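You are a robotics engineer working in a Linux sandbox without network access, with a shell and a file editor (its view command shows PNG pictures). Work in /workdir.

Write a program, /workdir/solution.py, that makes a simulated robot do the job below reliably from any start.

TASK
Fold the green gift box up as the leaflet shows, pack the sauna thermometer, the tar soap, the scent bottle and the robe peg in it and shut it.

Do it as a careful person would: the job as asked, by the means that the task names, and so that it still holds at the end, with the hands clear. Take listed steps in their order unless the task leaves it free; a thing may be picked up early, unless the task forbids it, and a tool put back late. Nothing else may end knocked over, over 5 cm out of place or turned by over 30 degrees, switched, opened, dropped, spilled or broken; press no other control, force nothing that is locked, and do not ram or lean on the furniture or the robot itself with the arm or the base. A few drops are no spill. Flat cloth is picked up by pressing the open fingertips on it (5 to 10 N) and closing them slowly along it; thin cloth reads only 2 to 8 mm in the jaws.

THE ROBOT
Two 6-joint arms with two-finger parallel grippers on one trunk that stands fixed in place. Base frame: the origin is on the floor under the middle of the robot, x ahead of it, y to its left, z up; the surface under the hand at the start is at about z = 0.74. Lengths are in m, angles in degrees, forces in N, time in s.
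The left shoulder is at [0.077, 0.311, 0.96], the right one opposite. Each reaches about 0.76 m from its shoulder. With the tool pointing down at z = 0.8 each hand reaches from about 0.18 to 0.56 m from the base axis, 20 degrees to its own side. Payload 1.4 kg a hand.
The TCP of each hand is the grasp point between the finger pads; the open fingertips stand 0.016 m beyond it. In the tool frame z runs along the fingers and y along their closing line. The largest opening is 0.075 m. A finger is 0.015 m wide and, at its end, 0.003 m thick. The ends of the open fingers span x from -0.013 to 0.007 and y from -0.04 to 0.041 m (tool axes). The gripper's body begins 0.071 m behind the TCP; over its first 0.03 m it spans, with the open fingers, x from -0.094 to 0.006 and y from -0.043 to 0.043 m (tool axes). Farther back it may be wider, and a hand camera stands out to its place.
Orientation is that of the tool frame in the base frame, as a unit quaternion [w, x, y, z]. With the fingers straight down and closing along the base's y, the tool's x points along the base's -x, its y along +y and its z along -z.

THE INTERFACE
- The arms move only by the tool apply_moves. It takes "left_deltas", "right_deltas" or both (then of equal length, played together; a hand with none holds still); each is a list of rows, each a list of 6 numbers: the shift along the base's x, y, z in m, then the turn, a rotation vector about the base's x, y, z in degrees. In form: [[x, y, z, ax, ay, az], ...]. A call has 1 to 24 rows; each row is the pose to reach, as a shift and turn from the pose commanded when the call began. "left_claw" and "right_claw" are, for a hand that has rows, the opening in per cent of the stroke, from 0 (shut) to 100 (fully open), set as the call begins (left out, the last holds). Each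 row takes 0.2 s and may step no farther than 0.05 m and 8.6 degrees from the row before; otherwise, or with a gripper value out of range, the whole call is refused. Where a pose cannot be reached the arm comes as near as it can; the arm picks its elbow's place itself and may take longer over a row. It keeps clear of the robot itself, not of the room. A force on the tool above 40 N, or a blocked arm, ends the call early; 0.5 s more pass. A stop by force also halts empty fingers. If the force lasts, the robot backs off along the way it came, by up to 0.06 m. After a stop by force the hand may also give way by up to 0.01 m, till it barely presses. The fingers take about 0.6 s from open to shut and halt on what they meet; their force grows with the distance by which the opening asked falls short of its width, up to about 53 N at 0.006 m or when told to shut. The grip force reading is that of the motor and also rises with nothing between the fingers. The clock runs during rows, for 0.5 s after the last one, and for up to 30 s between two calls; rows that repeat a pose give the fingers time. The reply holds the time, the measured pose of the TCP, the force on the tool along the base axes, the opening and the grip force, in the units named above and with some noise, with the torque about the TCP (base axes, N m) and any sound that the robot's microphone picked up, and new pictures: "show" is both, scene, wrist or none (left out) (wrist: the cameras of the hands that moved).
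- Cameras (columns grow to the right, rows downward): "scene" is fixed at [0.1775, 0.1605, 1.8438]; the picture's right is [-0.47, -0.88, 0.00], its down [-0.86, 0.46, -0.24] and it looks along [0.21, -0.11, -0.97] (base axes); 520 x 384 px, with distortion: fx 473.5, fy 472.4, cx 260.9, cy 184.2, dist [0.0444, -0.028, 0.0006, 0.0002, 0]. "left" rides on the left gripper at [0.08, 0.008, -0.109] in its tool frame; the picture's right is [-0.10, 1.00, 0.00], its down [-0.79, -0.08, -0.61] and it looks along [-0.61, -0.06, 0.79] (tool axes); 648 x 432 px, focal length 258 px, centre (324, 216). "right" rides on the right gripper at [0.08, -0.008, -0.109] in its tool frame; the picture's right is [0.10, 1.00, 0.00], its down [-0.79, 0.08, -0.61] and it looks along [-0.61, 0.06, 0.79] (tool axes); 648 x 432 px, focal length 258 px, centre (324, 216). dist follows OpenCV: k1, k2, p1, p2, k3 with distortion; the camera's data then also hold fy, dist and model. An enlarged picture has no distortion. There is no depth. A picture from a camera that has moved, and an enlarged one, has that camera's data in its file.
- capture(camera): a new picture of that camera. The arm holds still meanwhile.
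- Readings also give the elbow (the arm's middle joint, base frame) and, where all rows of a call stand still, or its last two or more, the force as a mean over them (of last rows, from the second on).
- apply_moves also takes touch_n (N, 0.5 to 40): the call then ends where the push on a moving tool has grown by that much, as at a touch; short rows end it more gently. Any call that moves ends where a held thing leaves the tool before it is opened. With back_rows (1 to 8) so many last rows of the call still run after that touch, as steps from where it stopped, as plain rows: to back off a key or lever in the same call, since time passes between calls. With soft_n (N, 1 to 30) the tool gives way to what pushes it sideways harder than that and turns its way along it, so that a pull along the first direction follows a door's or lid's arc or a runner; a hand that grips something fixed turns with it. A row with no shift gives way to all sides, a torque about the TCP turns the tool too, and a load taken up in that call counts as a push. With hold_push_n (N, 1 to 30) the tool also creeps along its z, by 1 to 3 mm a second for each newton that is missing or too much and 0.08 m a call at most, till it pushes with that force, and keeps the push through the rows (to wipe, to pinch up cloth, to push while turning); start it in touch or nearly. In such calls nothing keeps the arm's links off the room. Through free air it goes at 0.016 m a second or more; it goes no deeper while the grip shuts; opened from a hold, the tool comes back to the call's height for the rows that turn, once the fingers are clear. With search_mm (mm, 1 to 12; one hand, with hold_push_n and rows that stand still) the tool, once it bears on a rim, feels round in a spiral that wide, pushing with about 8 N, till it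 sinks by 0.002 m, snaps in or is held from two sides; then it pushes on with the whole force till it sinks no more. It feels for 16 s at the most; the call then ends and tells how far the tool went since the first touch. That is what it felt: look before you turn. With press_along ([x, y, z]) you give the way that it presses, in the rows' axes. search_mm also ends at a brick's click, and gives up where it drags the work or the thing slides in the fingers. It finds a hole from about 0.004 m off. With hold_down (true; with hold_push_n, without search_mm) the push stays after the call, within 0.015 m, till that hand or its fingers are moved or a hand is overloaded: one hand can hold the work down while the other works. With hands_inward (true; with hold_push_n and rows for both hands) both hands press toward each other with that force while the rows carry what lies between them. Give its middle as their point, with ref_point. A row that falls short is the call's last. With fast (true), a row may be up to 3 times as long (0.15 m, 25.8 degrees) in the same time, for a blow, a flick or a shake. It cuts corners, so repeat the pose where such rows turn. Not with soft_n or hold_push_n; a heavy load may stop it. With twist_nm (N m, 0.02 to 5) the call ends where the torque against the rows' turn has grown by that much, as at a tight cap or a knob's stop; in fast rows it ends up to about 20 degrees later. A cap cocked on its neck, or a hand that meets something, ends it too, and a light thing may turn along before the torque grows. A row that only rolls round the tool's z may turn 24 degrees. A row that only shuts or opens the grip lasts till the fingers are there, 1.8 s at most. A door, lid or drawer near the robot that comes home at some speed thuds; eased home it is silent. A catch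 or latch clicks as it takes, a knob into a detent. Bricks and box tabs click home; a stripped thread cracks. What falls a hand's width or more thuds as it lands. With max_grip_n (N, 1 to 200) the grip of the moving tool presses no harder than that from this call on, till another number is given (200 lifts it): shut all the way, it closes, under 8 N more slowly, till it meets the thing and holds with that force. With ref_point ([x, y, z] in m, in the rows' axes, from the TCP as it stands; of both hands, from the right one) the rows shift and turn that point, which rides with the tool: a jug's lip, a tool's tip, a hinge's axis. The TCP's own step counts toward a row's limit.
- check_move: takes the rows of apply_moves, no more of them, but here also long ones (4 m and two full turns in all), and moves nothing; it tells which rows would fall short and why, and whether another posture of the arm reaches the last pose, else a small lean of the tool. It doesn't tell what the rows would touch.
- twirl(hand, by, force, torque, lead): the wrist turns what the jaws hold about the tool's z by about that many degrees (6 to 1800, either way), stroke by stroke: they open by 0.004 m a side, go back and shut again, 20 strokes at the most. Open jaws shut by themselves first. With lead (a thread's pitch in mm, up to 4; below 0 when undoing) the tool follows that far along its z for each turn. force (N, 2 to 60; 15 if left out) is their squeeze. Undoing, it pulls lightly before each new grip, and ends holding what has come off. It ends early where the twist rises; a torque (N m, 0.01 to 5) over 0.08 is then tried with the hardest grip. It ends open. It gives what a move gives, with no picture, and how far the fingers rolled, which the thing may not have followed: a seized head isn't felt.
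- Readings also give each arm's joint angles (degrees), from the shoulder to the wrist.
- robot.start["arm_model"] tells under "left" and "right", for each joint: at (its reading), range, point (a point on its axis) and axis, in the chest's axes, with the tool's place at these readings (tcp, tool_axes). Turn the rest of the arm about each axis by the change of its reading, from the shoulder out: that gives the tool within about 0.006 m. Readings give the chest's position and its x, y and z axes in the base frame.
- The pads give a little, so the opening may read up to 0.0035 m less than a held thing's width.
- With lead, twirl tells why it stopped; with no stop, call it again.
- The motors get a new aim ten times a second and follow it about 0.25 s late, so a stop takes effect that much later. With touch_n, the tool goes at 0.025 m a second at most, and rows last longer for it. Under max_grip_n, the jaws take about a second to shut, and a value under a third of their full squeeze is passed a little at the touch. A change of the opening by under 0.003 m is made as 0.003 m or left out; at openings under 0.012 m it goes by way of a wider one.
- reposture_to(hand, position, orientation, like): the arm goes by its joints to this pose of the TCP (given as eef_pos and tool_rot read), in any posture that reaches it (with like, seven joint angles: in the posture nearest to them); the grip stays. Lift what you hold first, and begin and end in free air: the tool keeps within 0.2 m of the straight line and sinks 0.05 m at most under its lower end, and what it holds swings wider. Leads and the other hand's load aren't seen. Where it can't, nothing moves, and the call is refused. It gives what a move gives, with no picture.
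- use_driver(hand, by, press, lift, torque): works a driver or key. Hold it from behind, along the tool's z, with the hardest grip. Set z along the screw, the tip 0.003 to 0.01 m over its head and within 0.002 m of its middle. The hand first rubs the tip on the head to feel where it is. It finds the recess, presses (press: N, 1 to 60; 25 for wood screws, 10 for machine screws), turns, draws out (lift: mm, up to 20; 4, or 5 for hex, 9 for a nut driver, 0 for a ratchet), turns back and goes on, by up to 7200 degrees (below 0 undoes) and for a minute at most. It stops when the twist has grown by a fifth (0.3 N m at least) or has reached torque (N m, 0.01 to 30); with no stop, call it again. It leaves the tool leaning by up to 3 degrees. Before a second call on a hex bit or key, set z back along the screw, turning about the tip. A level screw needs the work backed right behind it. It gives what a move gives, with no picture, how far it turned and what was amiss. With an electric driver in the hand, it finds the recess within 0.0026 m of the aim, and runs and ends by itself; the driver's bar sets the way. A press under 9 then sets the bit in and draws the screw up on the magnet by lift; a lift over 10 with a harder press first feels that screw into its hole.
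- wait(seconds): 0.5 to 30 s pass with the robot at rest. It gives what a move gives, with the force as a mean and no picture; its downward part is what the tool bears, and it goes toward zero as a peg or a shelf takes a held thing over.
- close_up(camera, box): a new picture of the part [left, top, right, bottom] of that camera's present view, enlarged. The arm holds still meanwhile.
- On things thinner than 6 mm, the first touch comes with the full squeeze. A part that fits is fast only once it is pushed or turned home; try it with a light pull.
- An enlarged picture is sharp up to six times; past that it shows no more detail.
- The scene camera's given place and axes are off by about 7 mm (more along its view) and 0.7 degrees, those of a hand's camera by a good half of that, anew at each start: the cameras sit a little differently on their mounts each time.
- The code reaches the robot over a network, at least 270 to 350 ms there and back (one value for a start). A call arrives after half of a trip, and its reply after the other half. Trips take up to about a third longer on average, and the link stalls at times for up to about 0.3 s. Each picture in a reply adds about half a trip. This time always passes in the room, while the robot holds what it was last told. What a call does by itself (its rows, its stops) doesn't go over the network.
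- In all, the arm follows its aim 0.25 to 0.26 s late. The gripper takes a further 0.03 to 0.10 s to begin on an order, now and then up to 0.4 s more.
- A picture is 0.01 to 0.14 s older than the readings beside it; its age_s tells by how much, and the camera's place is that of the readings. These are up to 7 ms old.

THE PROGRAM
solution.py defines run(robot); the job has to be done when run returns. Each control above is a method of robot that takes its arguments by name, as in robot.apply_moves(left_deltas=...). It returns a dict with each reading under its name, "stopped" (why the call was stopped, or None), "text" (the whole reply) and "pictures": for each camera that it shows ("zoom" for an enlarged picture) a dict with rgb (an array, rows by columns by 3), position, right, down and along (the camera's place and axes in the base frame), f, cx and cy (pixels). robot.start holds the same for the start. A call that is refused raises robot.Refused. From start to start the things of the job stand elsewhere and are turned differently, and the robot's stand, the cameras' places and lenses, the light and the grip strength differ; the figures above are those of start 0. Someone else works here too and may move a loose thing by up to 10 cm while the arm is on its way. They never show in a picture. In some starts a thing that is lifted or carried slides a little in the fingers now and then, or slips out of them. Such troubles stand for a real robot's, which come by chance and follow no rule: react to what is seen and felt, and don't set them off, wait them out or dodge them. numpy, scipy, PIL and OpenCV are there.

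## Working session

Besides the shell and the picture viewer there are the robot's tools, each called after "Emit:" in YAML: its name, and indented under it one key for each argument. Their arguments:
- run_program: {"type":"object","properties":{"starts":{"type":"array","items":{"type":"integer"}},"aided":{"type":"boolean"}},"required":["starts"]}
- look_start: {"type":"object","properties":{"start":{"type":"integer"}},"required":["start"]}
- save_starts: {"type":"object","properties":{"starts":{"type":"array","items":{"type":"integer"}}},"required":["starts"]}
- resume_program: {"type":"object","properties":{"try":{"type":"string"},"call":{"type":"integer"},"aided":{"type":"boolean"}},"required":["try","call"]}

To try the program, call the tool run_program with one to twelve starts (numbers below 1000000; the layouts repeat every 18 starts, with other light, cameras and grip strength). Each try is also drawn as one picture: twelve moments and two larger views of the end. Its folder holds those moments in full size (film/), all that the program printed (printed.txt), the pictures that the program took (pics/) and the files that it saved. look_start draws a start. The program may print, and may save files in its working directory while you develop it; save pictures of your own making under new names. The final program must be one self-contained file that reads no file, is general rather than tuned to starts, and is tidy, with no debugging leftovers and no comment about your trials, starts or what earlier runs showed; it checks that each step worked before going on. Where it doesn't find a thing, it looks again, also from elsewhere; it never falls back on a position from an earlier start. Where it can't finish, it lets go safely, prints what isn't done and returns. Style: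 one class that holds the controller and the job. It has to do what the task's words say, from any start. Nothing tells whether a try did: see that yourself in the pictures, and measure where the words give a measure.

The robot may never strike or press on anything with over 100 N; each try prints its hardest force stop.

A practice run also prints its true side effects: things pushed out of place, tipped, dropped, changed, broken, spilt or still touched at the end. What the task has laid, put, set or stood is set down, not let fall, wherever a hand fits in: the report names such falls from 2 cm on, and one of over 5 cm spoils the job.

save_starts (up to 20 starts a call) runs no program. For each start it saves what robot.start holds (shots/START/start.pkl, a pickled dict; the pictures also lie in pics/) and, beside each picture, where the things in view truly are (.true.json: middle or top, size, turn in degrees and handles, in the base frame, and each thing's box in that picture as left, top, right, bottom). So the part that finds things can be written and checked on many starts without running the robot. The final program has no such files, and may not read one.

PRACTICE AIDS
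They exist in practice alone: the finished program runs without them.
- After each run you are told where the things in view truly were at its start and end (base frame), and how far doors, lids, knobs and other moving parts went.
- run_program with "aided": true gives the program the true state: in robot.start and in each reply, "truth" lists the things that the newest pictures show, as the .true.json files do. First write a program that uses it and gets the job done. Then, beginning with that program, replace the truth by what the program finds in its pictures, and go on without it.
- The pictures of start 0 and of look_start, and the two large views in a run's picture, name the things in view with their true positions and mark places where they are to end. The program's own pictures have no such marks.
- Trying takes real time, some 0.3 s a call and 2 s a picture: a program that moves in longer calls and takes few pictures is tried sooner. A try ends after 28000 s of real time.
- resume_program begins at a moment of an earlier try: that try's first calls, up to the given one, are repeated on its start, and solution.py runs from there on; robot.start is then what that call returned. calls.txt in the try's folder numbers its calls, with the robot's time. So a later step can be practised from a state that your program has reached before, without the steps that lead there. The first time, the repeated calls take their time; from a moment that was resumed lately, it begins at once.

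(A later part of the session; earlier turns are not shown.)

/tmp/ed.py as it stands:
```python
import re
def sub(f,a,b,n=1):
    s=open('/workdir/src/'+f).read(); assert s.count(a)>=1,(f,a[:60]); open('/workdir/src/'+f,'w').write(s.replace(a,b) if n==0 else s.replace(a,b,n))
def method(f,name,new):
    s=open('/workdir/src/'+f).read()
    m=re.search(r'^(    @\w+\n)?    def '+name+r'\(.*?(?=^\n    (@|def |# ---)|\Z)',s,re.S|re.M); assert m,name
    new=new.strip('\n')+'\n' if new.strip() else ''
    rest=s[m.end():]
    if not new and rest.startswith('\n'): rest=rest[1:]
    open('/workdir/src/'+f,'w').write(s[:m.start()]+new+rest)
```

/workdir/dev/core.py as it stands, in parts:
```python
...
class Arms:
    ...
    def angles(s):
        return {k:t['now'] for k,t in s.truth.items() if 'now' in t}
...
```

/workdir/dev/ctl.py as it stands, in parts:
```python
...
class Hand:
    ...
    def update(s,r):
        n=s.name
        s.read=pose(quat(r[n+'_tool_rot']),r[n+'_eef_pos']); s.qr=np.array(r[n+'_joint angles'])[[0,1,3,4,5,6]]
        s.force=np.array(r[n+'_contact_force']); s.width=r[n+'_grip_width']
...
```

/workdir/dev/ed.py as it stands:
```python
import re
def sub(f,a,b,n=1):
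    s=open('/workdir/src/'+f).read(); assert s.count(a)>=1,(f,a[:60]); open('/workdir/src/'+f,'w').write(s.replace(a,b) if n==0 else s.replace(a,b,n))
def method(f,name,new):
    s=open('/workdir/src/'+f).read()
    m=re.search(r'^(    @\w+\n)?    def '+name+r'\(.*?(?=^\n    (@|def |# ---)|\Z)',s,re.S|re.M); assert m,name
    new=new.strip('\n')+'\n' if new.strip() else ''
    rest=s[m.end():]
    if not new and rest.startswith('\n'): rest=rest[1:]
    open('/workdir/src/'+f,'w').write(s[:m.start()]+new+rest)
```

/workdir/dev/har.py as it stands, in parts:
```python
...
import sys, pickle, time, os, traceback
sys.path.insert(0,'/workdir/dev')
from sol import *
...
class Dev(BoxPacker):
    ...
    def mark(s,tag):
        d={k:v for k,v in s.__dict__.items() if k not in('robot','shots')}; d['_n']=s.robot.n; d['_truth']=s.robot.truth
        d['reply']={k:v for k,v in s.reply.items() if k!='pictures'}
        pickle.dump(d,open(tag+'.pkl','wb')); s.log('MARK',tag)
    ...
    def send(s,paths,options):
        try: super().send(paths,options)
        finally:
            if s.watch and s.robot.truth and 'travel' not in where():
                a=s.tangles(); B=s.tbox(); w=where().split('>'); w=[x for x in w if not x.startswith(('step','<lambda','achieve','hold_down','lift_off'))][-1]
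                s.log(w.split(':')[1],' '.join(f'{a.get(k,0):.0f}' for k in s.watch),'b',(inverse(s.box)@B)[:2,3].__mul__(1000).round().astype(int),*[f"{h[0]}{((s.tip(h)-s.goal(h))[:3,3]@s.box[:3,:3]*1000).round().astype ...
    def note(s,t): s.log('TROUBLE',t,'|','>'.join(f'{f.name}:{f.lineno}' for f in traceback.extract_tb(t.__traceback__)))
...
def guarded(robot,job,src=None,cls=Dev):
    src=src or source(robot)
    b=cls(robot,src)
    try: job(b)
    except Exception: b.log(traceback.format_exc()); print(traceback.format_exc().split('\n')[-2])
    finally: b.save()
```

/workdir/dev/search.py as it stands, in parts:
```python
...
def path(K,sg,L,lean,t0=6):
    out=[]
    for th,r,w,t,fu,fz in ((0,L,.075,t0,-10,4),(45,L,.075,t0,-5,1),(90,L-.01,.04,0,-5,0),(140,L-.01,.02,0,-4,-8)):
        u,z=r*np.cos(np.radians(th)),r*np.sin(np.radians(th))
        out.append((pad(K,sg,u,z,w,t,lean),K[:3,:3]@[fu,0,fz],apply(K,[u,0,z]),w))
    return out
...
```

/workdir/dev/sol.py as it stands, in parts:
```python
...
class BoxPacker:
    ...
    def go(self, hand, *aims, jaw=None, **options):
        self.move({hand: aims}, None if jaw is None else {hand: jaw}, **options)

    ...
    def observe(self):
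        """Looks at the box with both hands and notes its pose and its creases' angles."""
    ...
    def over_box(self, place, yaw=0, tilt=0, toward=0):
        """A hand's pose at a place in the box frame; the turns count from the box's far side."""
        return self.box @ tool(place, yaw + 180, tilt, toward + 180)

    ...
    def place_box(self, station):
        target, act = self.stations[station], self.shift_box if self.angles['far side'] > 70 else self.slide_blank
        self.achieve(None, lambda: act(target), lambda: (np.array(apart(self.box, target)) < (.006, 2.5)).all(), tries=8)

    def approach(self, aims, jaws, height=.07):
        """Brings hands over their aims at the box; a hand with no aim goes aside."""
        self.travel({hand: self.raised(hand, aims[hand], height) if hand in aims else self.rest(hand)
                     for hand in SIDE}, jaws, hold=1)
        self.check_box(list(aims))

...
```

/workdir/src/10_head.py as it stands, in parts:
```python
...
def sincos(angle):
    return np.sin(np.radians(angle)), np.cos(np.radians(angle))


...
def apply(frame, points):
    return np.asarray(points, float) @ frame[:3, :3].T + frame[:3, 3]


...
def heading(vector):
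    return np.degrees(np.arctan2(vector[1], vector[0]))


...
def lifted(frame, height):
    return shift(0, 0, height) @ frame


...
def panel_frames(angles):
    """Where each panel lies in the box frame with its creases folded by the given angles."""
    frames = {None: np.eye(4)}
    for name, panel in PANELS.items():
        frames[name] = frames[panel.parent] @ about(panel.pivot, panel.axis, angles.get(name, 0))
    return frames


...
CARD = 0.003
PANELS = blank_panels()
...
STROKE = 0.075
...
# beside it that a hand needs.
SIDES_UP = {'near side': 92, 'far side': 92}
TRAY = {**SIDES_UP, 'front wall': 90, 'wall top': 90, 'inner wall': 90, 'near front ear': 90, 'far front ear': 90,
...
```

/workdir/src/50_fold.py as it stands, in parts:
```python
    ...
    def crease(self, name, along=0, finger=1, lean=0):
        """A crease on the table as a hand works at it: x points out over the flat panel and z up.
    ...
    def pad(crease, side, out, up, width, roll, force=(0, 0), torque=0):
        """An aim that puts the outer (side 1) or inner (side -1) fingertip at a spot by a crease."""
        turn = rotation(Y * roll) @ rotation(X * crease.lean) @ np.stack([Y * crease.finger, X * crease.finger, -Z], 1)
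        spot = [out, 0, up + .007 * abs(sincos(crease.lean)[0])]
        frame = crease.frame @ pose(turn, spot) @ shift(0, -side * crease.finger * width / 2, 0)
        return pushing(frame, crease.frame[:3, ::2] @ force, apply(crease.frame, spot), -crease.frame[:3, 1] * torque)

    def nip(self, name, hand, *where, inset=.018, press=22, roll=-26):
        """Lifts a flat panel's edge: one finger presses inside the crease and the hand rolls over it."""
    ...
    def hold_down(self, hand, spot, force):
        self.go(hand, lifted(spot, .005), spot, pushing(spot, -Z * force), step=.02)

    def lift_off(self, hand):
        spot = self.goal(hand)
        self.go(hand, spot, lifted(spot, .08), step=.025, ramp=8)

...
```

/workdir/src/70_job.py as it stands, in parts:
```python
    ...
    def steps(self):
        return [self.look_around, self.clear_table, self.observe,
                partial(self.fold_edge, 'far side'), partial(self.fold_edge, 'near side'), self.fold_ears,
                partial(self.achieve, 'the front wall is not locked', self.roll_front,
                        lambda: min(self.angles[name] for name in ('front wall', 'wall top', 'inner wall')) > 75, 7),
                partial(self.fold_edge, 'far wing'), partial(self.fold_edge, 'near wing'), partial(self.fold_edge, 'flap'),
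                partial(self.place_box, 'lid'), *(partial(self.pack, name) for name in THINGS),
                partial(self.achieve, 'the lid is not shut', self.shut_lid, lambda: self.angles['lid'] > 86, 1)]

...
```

```bash
cd /workdir && N=100 tools/lg; sed -n "$(grep -n 'def roll_front' dev/sol.py | cut -d: -f1),+48p" dev/sol.py | cat -n | sed -n 22,48p | cut -c1-110 | awk -v b=$(grep -n 'def roll_front' dev/sol.py | cut -d: -f1) '{n=$1; $1=""; print b+n-1, $0}'
```

```text
== 085_start0
[262 625s] 1205 0 0 0 b [0 0] l[2 -1 -1]w74
[263 626s] 1206 -0 0 0 b [0 -1] l[4 -2 -1]w72
[264 627s] 1207 -0 0 0 b [0 -1] l[4 -3 -1]w72
[265 630s] 1209 -0 7 -1 b [0 0] l[2 -4 -2]w58
[266 632s] 1211 -0 7 -1 b [0 0] l[0 -1 1]w75
[269 636s] seen box 0.380,0.005,180 wt=7 iw=-1 ns=92 nfe=92 nbe=92 fs=91 ffe=92 fbe=88
[272 645s] 1366 0 7 -1 b [0 0] r[4 -1 -1]w0
[273 647s] 1367 -0 7 -1 b [0 0] l[1 -2 0]w0
[274 652s] 1368 -0 7 -1 b [0 0] l[-1 13 5]w0
[275 653s] 1370 -0 7 -1 b [0 0] l[0 16 1]w0
[276 654s] 1371 -0 7 -1 b [0 0] l[1 6 -8]w48
[277 656s] 1372 -0 7 -1 b [0 0] l[4 -8 -14]w48
[278 657s] 1373 -0 7 -1 b [0 0] l[9 -23 -14]w44
[279 658s] 1374 -0 7 -1 b [0 0] l[10 -31 -12]w35
[280 660s] 1375 -0 7 -0 b [0 0] l[11 -37 -10]w28
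[281 661s] 1376 -0 7 -0 b [0 0] l[9 -30 -9]w20
[282 665s] 1377 -0 7 -0 b [0 0] l[4 -10 -10]w0
[283 666s] 1380 -0 7 -0 b [0 0] l[0 0 1]w0
[284 668s] 1380 -0 7 -0 b [0 0] l[2 0 0]w0
[285 670s] 1380 -0 7 -0 b [0 0] l[-1 1 1]w0
[286 671s] 1380 -0 7 -0 b [0 0] l[1 0 0]w0
[287 673s] 1380 -0 7 -0 b [0 0] l[1 0 1]w0
[288 675s] 1380 -0 7 -0 b [0 0] l[-1 0 1]w0
[289 676s] 1380 -0 7 -0 b [0 0] l[2 0 0]w0
[290 678s] 1380 -0 7 -0 b [0 0] l[-1 1 1]w0
[291 680s] 1380 -0 7 -0 b [0 0] l[-1 0 1]w0
[292 681s] 1380 -0 7 -0 b [0 0] l[2 -1 0]w0
[293 683s] 1380 -0 7 -0 b [0 0] l[1 -1 0]w0
[294 684s] 1380 -0 7 -0 b [0 0] l[0 1 1]w0
[295 686s] 1384 -0 7 -0 b [0 0] l[1 -1 0]w24
[296 688s] 1385 -0 7 -0 b [0 0] l[1 -1 1]w24
[297 689s] 1386 -0 7 -0 b [0 0] l[0 0 3]w0
[298 693s] 1387 -0 7 -0 b [0 0] l[13 -16 -47]w0
[299 695s] 1388 -0 7 -0 b [0 0] l[1 -1 0]w0
[300 697s] 1389 0 7 -0 b [0 0] r[1 -1 1]w0
[303 702s] seen box 0.380,0.005,180 wt=7 ns=92 nfe=92 nbe=92 fs=91 ffe=92 fbe=88
[306 710s] 1366 0 7 -0 b [0 0] r[2 -1 0]w0
[307 713s] 1367 -0 7 -0 b [0 0] l[2 -2 -1]w0
[308 717s] 1368 -0 10 2 b [0 0] l[0 14 5]w0
[309 718s] 1370 -0 10 2 b [0 0] l[-2 15 1]w0
[310 720s] 1371 -0 10 2 b [0 0] l[1 6 -9]w48
[311 721s] 1372 -0 10 2 b [0 0] l[4 -9 -15]w48
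[312 722s] 1373 -0 10 2 b [0 0] l[9 -24 -14]w44
[313 724s] 1374 -0 10 2 b [0 0] l[10 -32 -13]w35
[314 725s] 1375 -0 10 2 b [0 0] l[11 -37 -11]w29
[315 727s] 1376 -0 10 2 b [0 0] l[9 -29 -9]w18
[316 730s] 1377 -0 10 2 b [0 0] l[5 -10 -10]w0
[317 732s] 1380 -0 10 2 b [0 0] l[-1 -1 1]w0
[318 734s] 1380 -0 10 2 b [0 0] l[1 -1 0]w0
[319 735s] 1380 -0 10 2 b [0 0] l[-1 0 1]w0
[320 737s] 1380 -0 10 2 b [0 0] l[1 -1 0]w0
[321 739s] 1380 -0 10 2 b [0 0] l[0 -1 0]w0
[322 740s] 1380 -0 10 2 b [0 0] l[-1 0 2]w0
[323 742s] 1380 -0 10 2 b [0 0] l[1 -1 0]w0
[324 744s] 1380 -0 10 2 b [0 0] l[-1 0 1]w0
[325 745s] 1380 -0 10 2 b [0 0] l[-1 0 1]w0
[326 747s] 1380 -0 10 2 b [0 0] l[1 -1 0]w0
[327 748s] 1380 -0 10 2 b [0 0] l[1 -1 0]w0
[328 750s] 1380 -0 10 2 b [0 0] l[-1 0 1]w0
[329 751s] 1384 -0 10 2 b [0 0] l[0 -1 1]w24
[330 753s] 1385 -0 10 2 b [0 0] l[1 -1 0]w24
[331 754s] 1386 -0 10 2 b [0 0] l[-1 0 3]w0
[332 758s] 1387 -0 10 2 b [0 0] l[13 -16 -47]w0
[333 760s] 1388 -0 10 2 b [0 0] l[1 -2 1]w0
[334 762s] 1389 0 10 2 b [0 0] r[2 -2 1]w0
[337 767s] seen box 0.380,0.005,180 wt=10 iw=2 ns=92 nfe=92 nbe=92 fs=91 ffe=92 fbe=88
f0@269 f1@303 f2@337 end@337 
1363  self.go(L, *aims, jaw=None if jaw is None else jaw / 1000, **{'step': .012, 'ramp': 3, **op
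1364 
1365  self.approach({L: aim(115, 6, 0, 20)[0], R: spot}, {L: 0, R: 0})
1366  self.hold_down(R, spot, 23)
1367  step(aim(115, 6, 0, 20), aim(104, 6, 0, 20), aim(102, 6, 0, 20, (-4, 1)))
1368  step(*(arc(*stop) for stop in ((5, 6, 5, 2), (10, 7, 5, 2), (20, 9, 4.5, 1.5), (30, 12, 4, 1),
1369  (50, 17, 3, 0), (60, 17, 3, 0), (70, 17, 3, 0), (80, 17, 3, 0)))
1370  step(over(25, 0, 15, 4, 28))
1371  step(over(60, 48, 8, 5, 30), jaw=48, step=.02)
1372  step(over(75, 48, 4), over(90, 48))
1373  step(over(105, 44), over(120, 42), jaw=44)
1374  step(over(135, 35), jaw=35)
1375  step(over(150, 27), jaw=27, grip=20)
1376  step(over(165, 18, 0, 4), jaw=18, hold=1)
1377  step(aim(-16, 17, 18, 0), jaw=0, grip=200, hold=12)
1378  clicks = 0
1379  for roll in (12, 0, 12, 0, -8, 0, -12, 0, 12, 0, -12, 0):
1380  step(aim(-9, 18, 11, roll), hold=2)
1381  clicks += self.reply['text'].count('click')
1382  if clicks > 1 and not roll:
1383  break
1384  step(aim(-15, 20, 24, 0), jaw=24, hold=1)
1385  step(aim(-15, 65, 24, 0))
1386  step(aim(-3, 65, 0, 0), jaw=0, hold=1)
1387  step(aim(-3, 51, 0, 0, (0, -5)), aim(-3, 51, 0, 0, (0, -24)), hold=3)
1388  step(aim(-3, 51, 0, 0), aim(-3, 70, 0, 0), ramp=6)
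1389  self.lift_off(R)
```

```bash
cd /workdir && sed -n "/^def nip(/,/^def nudge/p" dev/ex.py | head -11; sed -n "/^def nip3/,/^def [a-z0-9]*(/p" dev/ex.py | head -22; grep -h "top" runs/05[5678]_start0/printed.txt | head -24 | cut -c1-200
```

```text
def nip(C,h,key,at,sg,n=24,G=17,t=-26,wait=4,a=None,lean=0):
    K=Crease(C,h,key,at,sg); K.lean=lean; L=K.L; a=a or .068-L
    C.move(h,K.T(a,.075,-5,.07),claw=100,joint='home',max_grip_n=200)
    C.move(h,[K.T(a,.075,3,.008),K.T(a,.075,3),(K.T(a,.075,3),*K.W(a,n))],step=.015,dF=6)
    K.go(a,a+L+.002,3,n,claw=.022/.00075,max_grip_n=7,hold=2); K.rep('grip'); w=h.width
    K.go(a,w,1,n,1,.2,max_grip_n=G); K.go(a,w-.003,t,n,0,.4,turn=5); K.rep('lift')
    waits(C,wait); K.rep('held')
    w=min(.075,h.width+.025)
    C.move(h,[(K.T(a,w,t*.8),*K.W(a,n*.6)),(K.T(a,.075,t*.4),*K.W(a,n*.5)),K.T(a,.075,-5),K.T(a,.075,-5,.07)],max_grip_n=200,claw=100,dF=6,step=.02); K.rep('open')

def nudge(C,h,key,y,yaw,tilt=0,tw=0,to=97):
def nip3(C,h,key,at,sg,lean=0,n=22,a=.018,G=16,t1=-26):
    K=Crease(C,h,key,at,sg); L=K.L; K.lean=lean; wo=min(.075,a+L+.008)
    def S(w,t,n,M=0): return (K.T(a,w,t),*K.W(a,n,0,M))
    C.move(h,K.T(a,wo,-5,.07),claw=wo/.00075,joint='home',max_grip_n=200)
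    C.move(h,[K.T(a,wo,2.5,.008),K.T(a,wo,2.5),S(wo,2.5,n)],step=.015,dF=6)
    C.move(h,S(a+L+.001,3,n),claw=(a+L-.016)/.00075,max_grip_n=7,hold=1); K.rep('grip')
    C.move(h,S(a+L,3,n),max_grip_n=10.5); K.rep('grip'); w=h.width
    C.move(h,[S(w,3,n),S(w,-2,n,.2),S(w-.001,t1/2,n-1,.3),S(w-.003,t1,n-5,.3)],turn=7,dF=9,max_grip_n=G); K.rep('roll')
    C.move(h,[S(.075,-8,8),K.T(a,.075,-5,.008),K.T(a,.075,-5,.07)],claw=100,max_grip_n=200,turn=8,dF=6,step=.02); K.rep('open')
def over3(s,end=165,press=7,wait=3,f=5):
MARK lift 141 box [0.377, 0.007, 0.742] 180.0 tilt 0 top=6 inner=5 sideR=92 sideL=92 fearR=93 fearL=93 bearR=93 bearL=90
e 1,0 front=-0 top=6 inner=5 sideL=92 sideR=92 fearL=93 fearR=93 w 0 F [6. 1.] box [0. 0. 0.] gap 196
e -5,8 front=13 top=20 inner=17 sideL=92 sideR=92 fearL=93 fearR=93 w 0 F [ 5. -1.] box [0. 0. 0.] gap 186
e -10,7 front=44 top=20 inner=18 sideL=92 sideR=92 fearL=93 fearR=93 w 0 F [ 3. -1.] box [0. 0. 0.] gap 160
e -15,7 front=82 top=17 inner=14 sideL=92 sideR=92 fearL=93 fearR=93 w 0 F [3. 0.] box [0. 0. 0.] gap 111
e -12,1 front=91 top=21 inner=18 sideL=92 sideR=92 fearL=93 fearR=93 w 0 F [4. 1.] box [0. 0. 0.] gap 89
e -10,-1 front=91 top=50 inner=21 sideL=92 sideR=92 fearL=93 fearR=93 w 0 F [2. 4.] box [0. 0. 0.] gap 57
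e 13,-2 front=47 top=66 inner=16 sideL=92 sideR=92 fearL=93 fearR=93 w 50 F [3. 6.] box [0. 0. 0.] gap 57
MARK flat 153 box [0.377, 0.007, 0.741] 180.0 tilt 0 front=46 top=60 inner=14 sideR=92 sideL=92 fearR=93 fearL=93 bearR=93 bearL=90
e 28,-2 front=48 top=40 inner=8 sideL=92 sideR=92 fearL=93 fearR=93 w 44 F [3. 7.] box [0. 0. 0.] gap 60
e 20,-6 front=64 top=32 inner=8 sideL=92 sideR=92 fearL=93 fearR=93 w 35 F [1. 3.] box [0. 0. 0.] gap 55
e 21,-0 front=62 top=33 inner=7 sideL=92 sideR=92 fearL=93 fearR=93 w 27 F [1. 6.] box [0. 0. 0.] gap 59
e 22,5 front=61 top=29 inner=2 sideL=92 sideR=92 fearL=93 fearR=93 w 19 F [1. 8.] box [0. 0. 0.] gap 64
e 15,10 front=67 top=23 inner=0 sideL=92 sideR=92 fearL=93 fearR=93 w 14 F [-1.  6.] box [0. 0. 0.] gap 64
MARK shut 159 box [0.377, 0.007, 0.741] 180.0 tilt 0 front=68 top=21 sideR=92 sideL=92 fearR=93 fearL=93 bearR=93 bearL=90
e 12,10 front=68 top=25 inner=6 sideL=92 sideR=92 fearL=93 fearR=93 w 18 F [2. 5.] box [0. 0. 0.] gap 63
e 7,4 front=53 top=28 inner=6 sideL=92 sideR=92 fearL=93 fearR=93 w 50 F [1. 2.] box [0. 0. 0.] gap 60
box [0.378, 0.002, 0.742] 179.0 tilt 0 front=48 top=30 inner=7 sideR=92 sideL=92 fearR=93 fearL=93 bearR=93 bearL=90
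e 1,-0 front=-0 top=6 inner=5 sideL=92 sideR=92 fearL=93 fearR=93 w 0 F [6. 1.] box [0. 0. 0.] gap 196
e -5,7 front=12 top=19 inner=17 sideL=92 sideR=92 fearL=93 fearR=93 w 0 F [6. 1.] box [0. 0. 0.] gap 187
e -10,7 front=44 top=21 inner=18 sideL=92 sideR=92 fearL=93 fearR=93 w 0 F [ 2. -2.] box [0. 0. 0.] gap 161
e -15,7 front=82 top=17 inner=14 sideL=92 sideR=92 fearL=93 fearR=93 w 0 F [2. 1.] box [0. 0. 0.] gap 111
e -26,5 front=47 top=7 inner=6 sideL=92 sideR=92 fearL=93 fearR=93 w 0 F [2. 0.] box [0. 0. 0.] gap 88
e -17,-8 front=42 top=7 inner=6 sideL=92 sideR=92 fearL=93 fearR=93 w 48 F [ 1. -0.] box [0. 0. 0.] gap 66
```

```bash
cd /workdir && cat > /tmp/e1.py <<'E'
import sys; sys.path.insert(0,'/workdir/dev')
from ed import *
method('50_fold.py','roll_front','''
    def at_front(self, side, out, up, width, roll, force=(0, 0)):
        """An aim for the left hand's outer or inner fingertip by the front crease; lengths are in mm."""
        return self.pad(self.crease('front wall'), side, out / 1000, up / 1000, width / 1000, roll, force)

    def go_front(self, *aims, jaw=None, **options):
        self.go(L, *aims, jaw=jaw and jaw / 1000, **{'step': .012, 'ramp': 3, **options})

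    def front_spot(self, name, y):
        """How far a spot on the front panels is from the front crease, in mm, and its angle from the table."""
        _, y, z = apply(panel_frames(self.angles)[name], [0, y, 0]) - PANELS['front wall'].pivot * [1, 1, 0]
        return 1000 * np.hypot(y, z), heading([-y, z])

    def hook_front(self, radius, start, end):
        """Gets the outer finger under a spot of the front panels and lifts it round the front crease."""
        def aim(angle, push, lift, gap=0):
            sin, cos = sincos(angle)
            below = np.clip(radius * sin - 2.5, 0, 10)
            roll = np.interp(angle, (20, 90), (36, 28))
            return self.at_front(1, radius * cos - below * .65 * cos + 2 * sin + gap, radius * sin - below, 75, roll,
                                 (-push * cos - lift * sin, lift * cos - push * sin))

        lift, low = 230 / radius, -1 if start < 10 else 0
        self.approach({L: aim(start, 0, 0, 16)[0], R: self.floor_hold()}, {L: STROKE, R: 0})
        self.hold_down(R, self.floor_hold(), 20)
        self.go_front(aim(start, 0, 0, 16), aim(start, 0, low, 12), aim(start, 3, low), aim(start, 4, 1))
        self.go_front(*(aim(angle, np.interp(angle, (10, 50), (3.5, 0)), lift) for angle in np.linspace(start, end, 8)[1:]))
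        return aim

    def floor_hold(self):
        return self.over_box([0, .045, CARD], 0, 28, 90)

    def over_front(self, angle, width, roll=0, force=6, radius=33):
        """An aim for the inner fingertip on the inner wall, when that is rolled over by an angle."""
        (sin, cos), (top_sin, top_cos) = sincos(angle), sincos(min(90, .72 * angle))
        return self.at_front(-1, 1.5 * cos - 6.7 * top_sin - radius * sin, 49.6 + 6.7 * top_cos + radius * cos + 1.5 * sin,
                             width, roll, (-force * cos, -force * sin))

    def fold_front(self):
        """Takes the front wall one stage on: lifts its edge, raises it, or rolls it over and locks it."""
        self.place_box('tray')
        self.creased |= set(FRONT)
        curl = self.angles['wall top'] + self.angles['inner wall']
        radius, start = self.front_spot('inner wall', -.183)
        if start < 2.5:
            return self.nip('wall top', L, .022, inset=.016, press=24, roll=-30)
        if curl > 65:
            self.hook_front(*self.front_spot('wall top', -.131), 90)
        elif start < 20:
            aim = self.hook_front(radius, start, 70)
            self.go_front(aim(55, 0, 1), aim(40, 0, 0), aim(25, 0, 0, 12), lifted(aim(25, 0, 0, 18)[0], .07), step=.02)
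            self.angles['front wall'] = 30
            return self.lift_off(R)
        else:
            def arc(angle, push, gap=0):
                sin, cos = sincos(angle)
                return self.at_front(-1, radius * cos + 3.5 + gap, radius * sin - min(17, angle / 3), 0, 20,
                                     (-push, push * cos / 3))

            self.approach({L: arc(start, 0, 15)[0], R: self.floor_hold()}, {L: 0, R: 0})
            self.hold_down(R, self.floor_hold(), 20)
            self.go_front(arc(start, 0, 15), arc(start, 1),
                          *(arc(angle, 3) for angle in np.linspace(start, 80 + start - self.angles['front wall'], 7)[1:]))
            self.go_front(self.over_front(max(25, curl + 10), 0, 15, 4, 28))
            self.go_front(self.over_front(60, 46, 15, 5, 30), jaw=46, step=.02)
        self.lock_front()
        self.lift_off(R)

    def lock_front(self):
        """Rolls the inner wall down over the ears and rocks it till its tabs click home."""
        over, step, aim = self.over_front, self.go_front, partial(self.at_front, -1)
        step(over(75, 46, 22), over(90, 46, 16), jaw=46)
        step(over(105, 43, 10), over(120, 41, 4), jaw=42)
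        step(over(135, 35), jaw=35)
        step(over(150, 27), jaw=27, grip=20)
        step(over(165, 18, 0, 4), jaw=18, hold=1)
        step(aim(-16, 17, 18, 0), jaw=0, grip=200, hold=12)
        clicks = 0
        for roll in (12, 0, 12, 0, -8, 0, -12, 0, 12, 0, -12, 0):
            step(aim(-9, 18, 11, roll), hold=2)
            clicks += self.reply['text'].count('click')
            if clicks > 1 and not roll:
                break
        step(aim(-15, 20, 24, 0), jaw=24, hold=1)
        step(aim(-15, 65, 24, 0))
        if clicks:
            step(aim(-3, 65, 0, 0), jaw=0, hold=1)
            step(aim(-3, 51, 0, 0, (0, -5)), aim(-3, 51, 0, 0, (0, -24)), hold=3)
            step(aim(-3, 51, 0, 0), aim(-3, 70, 0, 0), ramp=6)
        self.angles.update(dict.fromkeys(FRONT, 90 if clicks else 55))
''')
sub('10_head.py',"SIDES_UP =","FRONT = ('front wall', 'wall top', 'inner wall')\nSIDES_UP =")
sub('70_job.py',"self.roll_front,","self.fold_front,")
sub('70_job.py',"for name in ('front wall', 'wall top', 'inner wall')","for name in FRONT")
E
python3 /tmp/e1.py; python3 dev/mk.py; cat > solution.py <<'E'
import sys; sys.path.insert(0,'/workdir/dev')
from har import *
def job(b):
    b.watch=['front wall','wall top','inner wall']
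    for i in range(3):
        b.fold_front(); b.observe(); b.mark(f'f{i+1}')
        if b.angles['front wall']>80: break
def run(robot): guarded(robot,job)
E
sed -i "s/w=\[x for x in w if not x.startswith(('step',/w=[x for x in w if not x.startswith(('go_front','step',/; s/s.log(w.split(':')\[1\],/s.log(w[:4]+w.split(':')[1][-2:],/" dev/har.py
```

```text
(no output)
```

Emit:
resume_program:
  try: "085_start0"
  call: 269
  aided: true

```text
start 0: the program ran to its end; ended at 774 s after 69 calls; force stops 0; side effects: none; picture: runs/086_start0/film.png
truly, at the start (base frame, m): green gift box middle [0.347, 0.009, 0.741], turned -166.0 degrees; sauna thermometer middle [0.52, 0.206, 0.752], turned 115.0 degrees; green gift box inside top [0.348, 0.008, 0.743], turned -166.0 degrees; tar soap middle [0.466, 0.365, 0.752], turned -55.0 degrees; scent bottle middle [0.255, -0.38, 0.752], turned -120.0 degrees; robe peg middle [0.385, -0.379, 0.755], turned 104.0 degrees; green gift box lid middle [0.396, -0.191, 0.741], turned to 0.0 degrees (shut 90.0, open 0.0); green gift box right lid wing middle [0.285, -0.222, 0.741], turned to 0.0 degrees (shut 90.0, open 0.0); green gift box back wall middle [0.372, -0.094, 0.741], turned to -0.0 degrees (shut 90.0, open 0.0); green gift box right back ear middle [0.25, -0.123, 0.741], turned to 0.0 degrees (shut 90.0, open 0.0); green gift box lid flap middle [0.419, -0.284, 0.741], turned to 0.0 degrees (shut 90.0, open 0.0); green gift box left lid wing middle [0.509, -0.167, 0.741], turned to 0.0 degrees (shut 90.0, open 0.0); green gift box left back ear middle [0.494, -0.063, 0.741], turned to 0.0 degrees (shut 90.0, open 0.0); green gift box right side middle [0.225, -0.021, 0.741],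 turned to 0.0 degrees (shut 90.0, open 0.0); green gift box left side middle [0.469, 0.039, 0.741], turned to 0.0 degrees (shut 90.0, open 0.0); green gift box front wall middle [0.322, 0.112, 0.741], turned to -0.0 degrees (shut 90.0, open 0.0)
truly, at the end (base frame, m): green gift box middle [0.38, 0.011, 0.741], turned -179.0 degrees; sauna thermometer middle [0.289, 0.437, 0.752], turned -147.0 degrees; green gift box inside top [0.38, 0.01, 0.743], turned -179.0 degrees; tar soap middle [0.452, 0.422, 0.752], turned 18.0 degrees; scent bottle middle [0.285, -0.466, 0.752], turned -126.0 degrees; robe peg middle [0.388, -0.411, 0.755], turned 113.0 degrees; green gift box inner wall middle [0.379, 0.1, 0.793], turned to 79.3 degrees (shut 90.0, open 0.0); green gift box wall top middle [0.378, 0.123, 0.783], turned to 32.3 degrees (shut 90.0, open 0.0); green gift box front wall middle [0.379, 0.108, 0.761], turned to 52.3 degrees (shut 90.0, open 0.0); green gift box lid flap middle [0.383, -0.291, 0.742], turned to 0.1 degrees (shut 90.0, open 0.0); green gift box right front ear middle [0.307, 0.089, 0.765], turned to 89.4 degrees (shut 90.0, open 0.0); green gift box lid middle [0.382, -0.195, 0.742], turned to -0.2 degrees (shut 90.0, open 0.0); green gift box right lid wing middle [0.267, -0.199, 0.742], turned to 0.1 degrees (shut 90.0, open 0.0); green gift box left lid wing middle [0.498, -0.196, 0.742], turned to 0.1 degrees (shut 90.0, open 0.0); green gift box right side middle [0.279, 0.01, 0.766], turned to 91.7 degrees (shut 90.0, open 0.0); green gift box left side middle [0.481, 0.013, 0.766], turned to 91.0 degrees (shut 90.0, open 0.0)
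truly, parts that move: green gift box lid turns from 90 (shut) to 0 (open) degrees: 0 at the start, -0.2 to 0.2 on the way, -0.2 at the end; green gift box right lid wing turns from 90 (shut) to 0 (open) degrees: 0 at the start, 0 to 0.1 on the way, 0.1 at the end; green gift box back wall turns from 90 (shut) to 0 (open) degrees: -0 at the start, -0.1 to 3.7 on the way, 0.1 at the end; green gift box right back ear turns from 90 (shut) to 0 (open) degrees: 0 at the start, 0 to 91.8 on the way, 91.5 at the end; green gift box lid flap turns from 90 (shut) to 0 (open) degrees: 0 at the start, 0 to 0.1 on the way, 0.1 at the end; green gift box left lid wing turns from 90 (shut) to 0 (open) degrees: 0 at the start, 0 to 0.1 on the way, 0.1 at the end; green gift box left back ear turns from 90 (shut) to 0 (open) degrees: 0 at the start, 0 to 88.6 on the way, 88.3 at the end; green gift box right side turns from 90 (shut) to 0 (open) degrees: 0 at the start, 0 to 92.1 on the way, 91.7 at the end
```

```bash
cd /workdir && N=100 tools/lg | sed 's/^\[[0-9]* [0-9]*s\] //; s/ b \[0 0\]//; s/ns=.*//'
```

```text
== 086_start0
hook66 0 7 -1 r[3 -1 0]w0
hook67 3 10 2 l[2 5 2]w75
hook68 60 18 7 l[2 2 2]w75
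fold92 27 10 2 l[1 0 2]w75
fold94 27 10 2 r[2 0 0]w0
seen box 0.380,0.005,180 fw=27 wt=10 iw=2 
fold02 27 10 2 r[2 -1 0]w0
fold03 80 17 6 l[1 6 4]w0
fold05 91 23 9 l[1 5 1]w0
fold06 91 46 14 l[1 2 -1]w46
lock13 90 70 18 l[0 -3 -1]w46
lock14 88 96 33 l[0 -8 -3]w42
lock15 88 98 35 l[-1 -5 2]w35
lock16 88 98 52 l[0 -4 2]w27
lock17 89 98 61 l[0 -1 4]w20
lock18 90 77 89 l[1 0 6]w15
lock21 90 67 107 l[0 0 7]w12
lock21 90 71 109 l[0 -1 5]w9
lock21 90 60 114 l[0 0 6]w12
lock21 90 75 106 l[0 -1 4]w9
lock21 90 76 104 l[0 -1 8]w9
lock21 90 71 109 l[0 -1 5]w9
lock21 90 77 103 b [0 1] l[0 0 13]w10
lock21 90 70 110 l[0 0 5]w9
lock21 90 58 116 l[-1 0 7]w12
lock21 90 73 108 l[0 -1 5]w9
lock21 91 78 103 b [-1 1] l[0 0 13]w10
lock21 90 69 111 b [-1 0] l[0 -1 5]w9
lock25 87 68 87 b [-1 0] l[-1 3 4]w25
lock26 52 55 66 b [-1 0] l[-1 -1 2]w25
fold08 52 55 66 b [-1 0] r[1 -1 1]w0
seen box 0.380,0.005,180 fw=52 wt=55 iw=66 
hook66 52 55 66 r[2 -2 0]w0
hook67 55 55 66 l[2 6 -4]w75
hook68 90 55 66 l[2 -1 -2]w75
lock13 68 51 70 l[4 -12 -7]w46
lock14 73 37 86 l[3 -9 7]w43
lock15 76 20 103 l[2 -7 14]w38
lock16 77 21 103 l[2 -5 19]w37
lock17 78 21 103 l[2 -2 23]w34
lock18 91 15 140 l[4 -2 25]w9
lock21 91 20 137 l[3 0 26]w8
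lock21 91 37 130 l[3 -1 24]w8
lock21 91 33 132 l[3 -1 25]w8
lock21 91 48 126 l[2 -1 23]w8
lock21 91 55 123 l[3 -1 22]w8
lock21 91 54 123 l[3 -1 22]w8
lock21 91 59 121 l[3 -1 21]w9
lock21 91 56 122 l[3 -1 22]w8
lock21 90 40 128 l[3 0 24]w9
lock21 91 51 125 l[2 -1 22]w8
lock21 91 58 121 l[3 -1 21]w9
lock21 91 56 122 l[3 -1 22]w8
lock25 85 42 98 l[0 2 16]w24
lock26 52 32 79 l[0 -2 1]w24
fold08 52 32 79 r[2 -1 1]w0
seen box 0.380,0.005,180 fw=52 wt=32 iw=79 
f1@279 f2@309 f3@338 end@338 
```

```bash
cd /workdir && ls runs/061_start0 | head -20; cat runs/060_start0/printed.txt | cut -c1-150 | tail -12;  cat runs/061_start0/printed.txt | cut -c1-150 | head -14; cat runs/061_start0/solution.py 2>/dev/null | tail -22
```

```text
calls.txt
film
film.png
front.pkl
pics
printed.txt
solution.py
in -17,23 front=89 top=97 inner=61 sideL=92 sideR=92 fearL=91 w 19.1 g 25.0 F [4. 2.] box [0. 0. 0.]
in -17,23 front=89 top=96 inner=62 sideL=92 sideR=92 fearL=91 w 18.7 g 30.8 F [4. 4.] box [0. 0. 0.]
in -17,23 front=89 top=96 inner=63 sideL=92 sideR=92 fearL=91 w 18.7 g 30.7 F [4. 3.] box [0. 0. 0.]
in -17,23 front=90 top=92 inner=68 sideL=92 sideR=92 fearL=91 w 17.9 g 53.4 F [5. 3.] box [0. 0. 0.]
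in -16,23 front=90 top=88 inner=74 sideL=92 sideR=92 fearL=91 w 17.2 g 51.7 F [4. 3.] box [0. 0. 0.]
in -11,25 front=89 top=71 inner=103 sideL=92 sideR=92 fearL=90 w 12.1 g 50.8 F [-5.  3.] box [0. 0. 0.]
in -7,25 front=90 top=70 inner=110 sideL=92 sideR=92 fearL=90 w 8.6 g 31.9 F [3. 3.] box [0. 0. 0.]
in -10,26 front=90 top=63 inner=112 sideL=91 sideR=92 fearL=90 w 11.7 g 53.1 F [-6.  3.] box [0. 0. 0.]
in -7,24 front=90 top=77 inner=104 sideL=92 sideR=92 fearL=90 w 8.6 g 50.6 F [3. 4.] box [0. 0. 0.]
MARK shut 169 box [0.377, 0.007, 0.741] 180.0 tilt 0 front=90 top=77 inner=104 sideR=92 sideL=92 fearR=90 fearL=90 bearR=93 bearL=90
in -11,17 front=90 top=77 inner=102 sideL=92 sideR=92 fearL=90 w 18.7 g 0.0 F [1. 2.] box [0. 0. 0.]
in -15,17 front=90 top=77 inner=102 sideL=92 sideR=92 fearL=90 w 25.7 g 0.1 F [2. 1.] box [0. 0. 0.]
   TEXT ['heard: click, click']
in -8,27 front=90 top=80 inner=101 sideL=92 sideR=92 fearL=90 w 9.7 g 52.8 F [7. 2.] box [0. 0. 0.]
in -7,24 front=90 top=76 inner=104 sideL=92 sideR=92 fearL=90 w 8.6 g 50.5 F [-3.  0.] box [0. 0. 0.]
in -9,31 front=91 top=78 inner=102 sideL=92 sideR=92 fearL=90 w 10.1 g 53.0 F [8. 3.] box [1. 0. 0.]
in -7,24 front=90 top=73 inner=107 sideL=92 sideR=92 fearL=90 w 8.6 g 49.6 F [-2.  0.] box [1. 0. 0.]
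in -15,23 front=90 top=73 inner=106 sideL=92 sideR=92 fearL=90 w 23.4 g 0.0 F [-1. -0.] box [1. 0. 0.]
in -15,65 front=90 top=73 inner=106 sideL=92 sideR=92 fearL=90 w 23.4 g 0.2 F [ 0. -1.] box [1. 0. 0.]
in -3,66 front=90 top=73 inner=106 sideL=92 sideR=92 fearL=90 w 0.0 g 40.5 F [-1. -2.] box [1. 0. 0.]
in -3,52 front=90 top=75 inner=104 sideL=92 sideR=92 fearL=90 w 0.0 g 40.9 F [0. 8.] box [1. 0. 0.]
in -3,52 front=90 top=76 inner=103 sideL=92 sideR=92 fearL=90 w 0.0 g 40.7 F [-0. 12.] box [1. 0. 0.]
in -3,51 front=90 top=84 inner=95 sideL=92 sideR=92 fearL=90 w 0.0 g 40.7 F [ 0. 20.] box [1. 0. 0.]
in -2,50 front=89 top=90 inner=89 sideL=92 sideR=92 fearL=90 w 0.0 g 40.7 F [ 0. 28.] box [1. 0. 0.]
in -3,70 front=89 top=90 inner=89 sideL=92 sideR=92 fearL=90 w 0.0 g 40.6 F [-0. -2.] box [1. 0. 0.]
MARK front 185 box [0.377, 0.007, 0.741] 180.0 tilt 0 front=89 top=90 inner=89 sideR=92 sideL=92 fearR=90 fearL=90 bearR=93 bearL=90
import sys; sys.path.insert(0,'/workdir/dev')
from ex import *
def run(robot):
    C=begin(robot,'060_start0/shut'); L,R=C.L,C.R
    K,P,step=rollkit(C,L)
    for t in (-8,0,-12,0):
        step([P(-8,20,10,t)],hold=3)
    step([P(-15,20,24,0)],claw=24/.75,hold=1)
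    step([P(-15,65,24,0)])
    step([P(-3,65,0,0)],claw=0,hold=2)
    for f in (5,10,18,26):
        step([P(-3,51,0,0,0,-f)],hold=3)
    step([P(-3,51,0,0),P(-3,70,0,0)])
    unhold(C,R); park(C,L,R); look(C); mark(C,'front')
    print([ (k,{a:b for a,b in v.items() if a!='box'}) for k,v in C.truth.items() if k in ('inner wall','inside','green gift box')])
```

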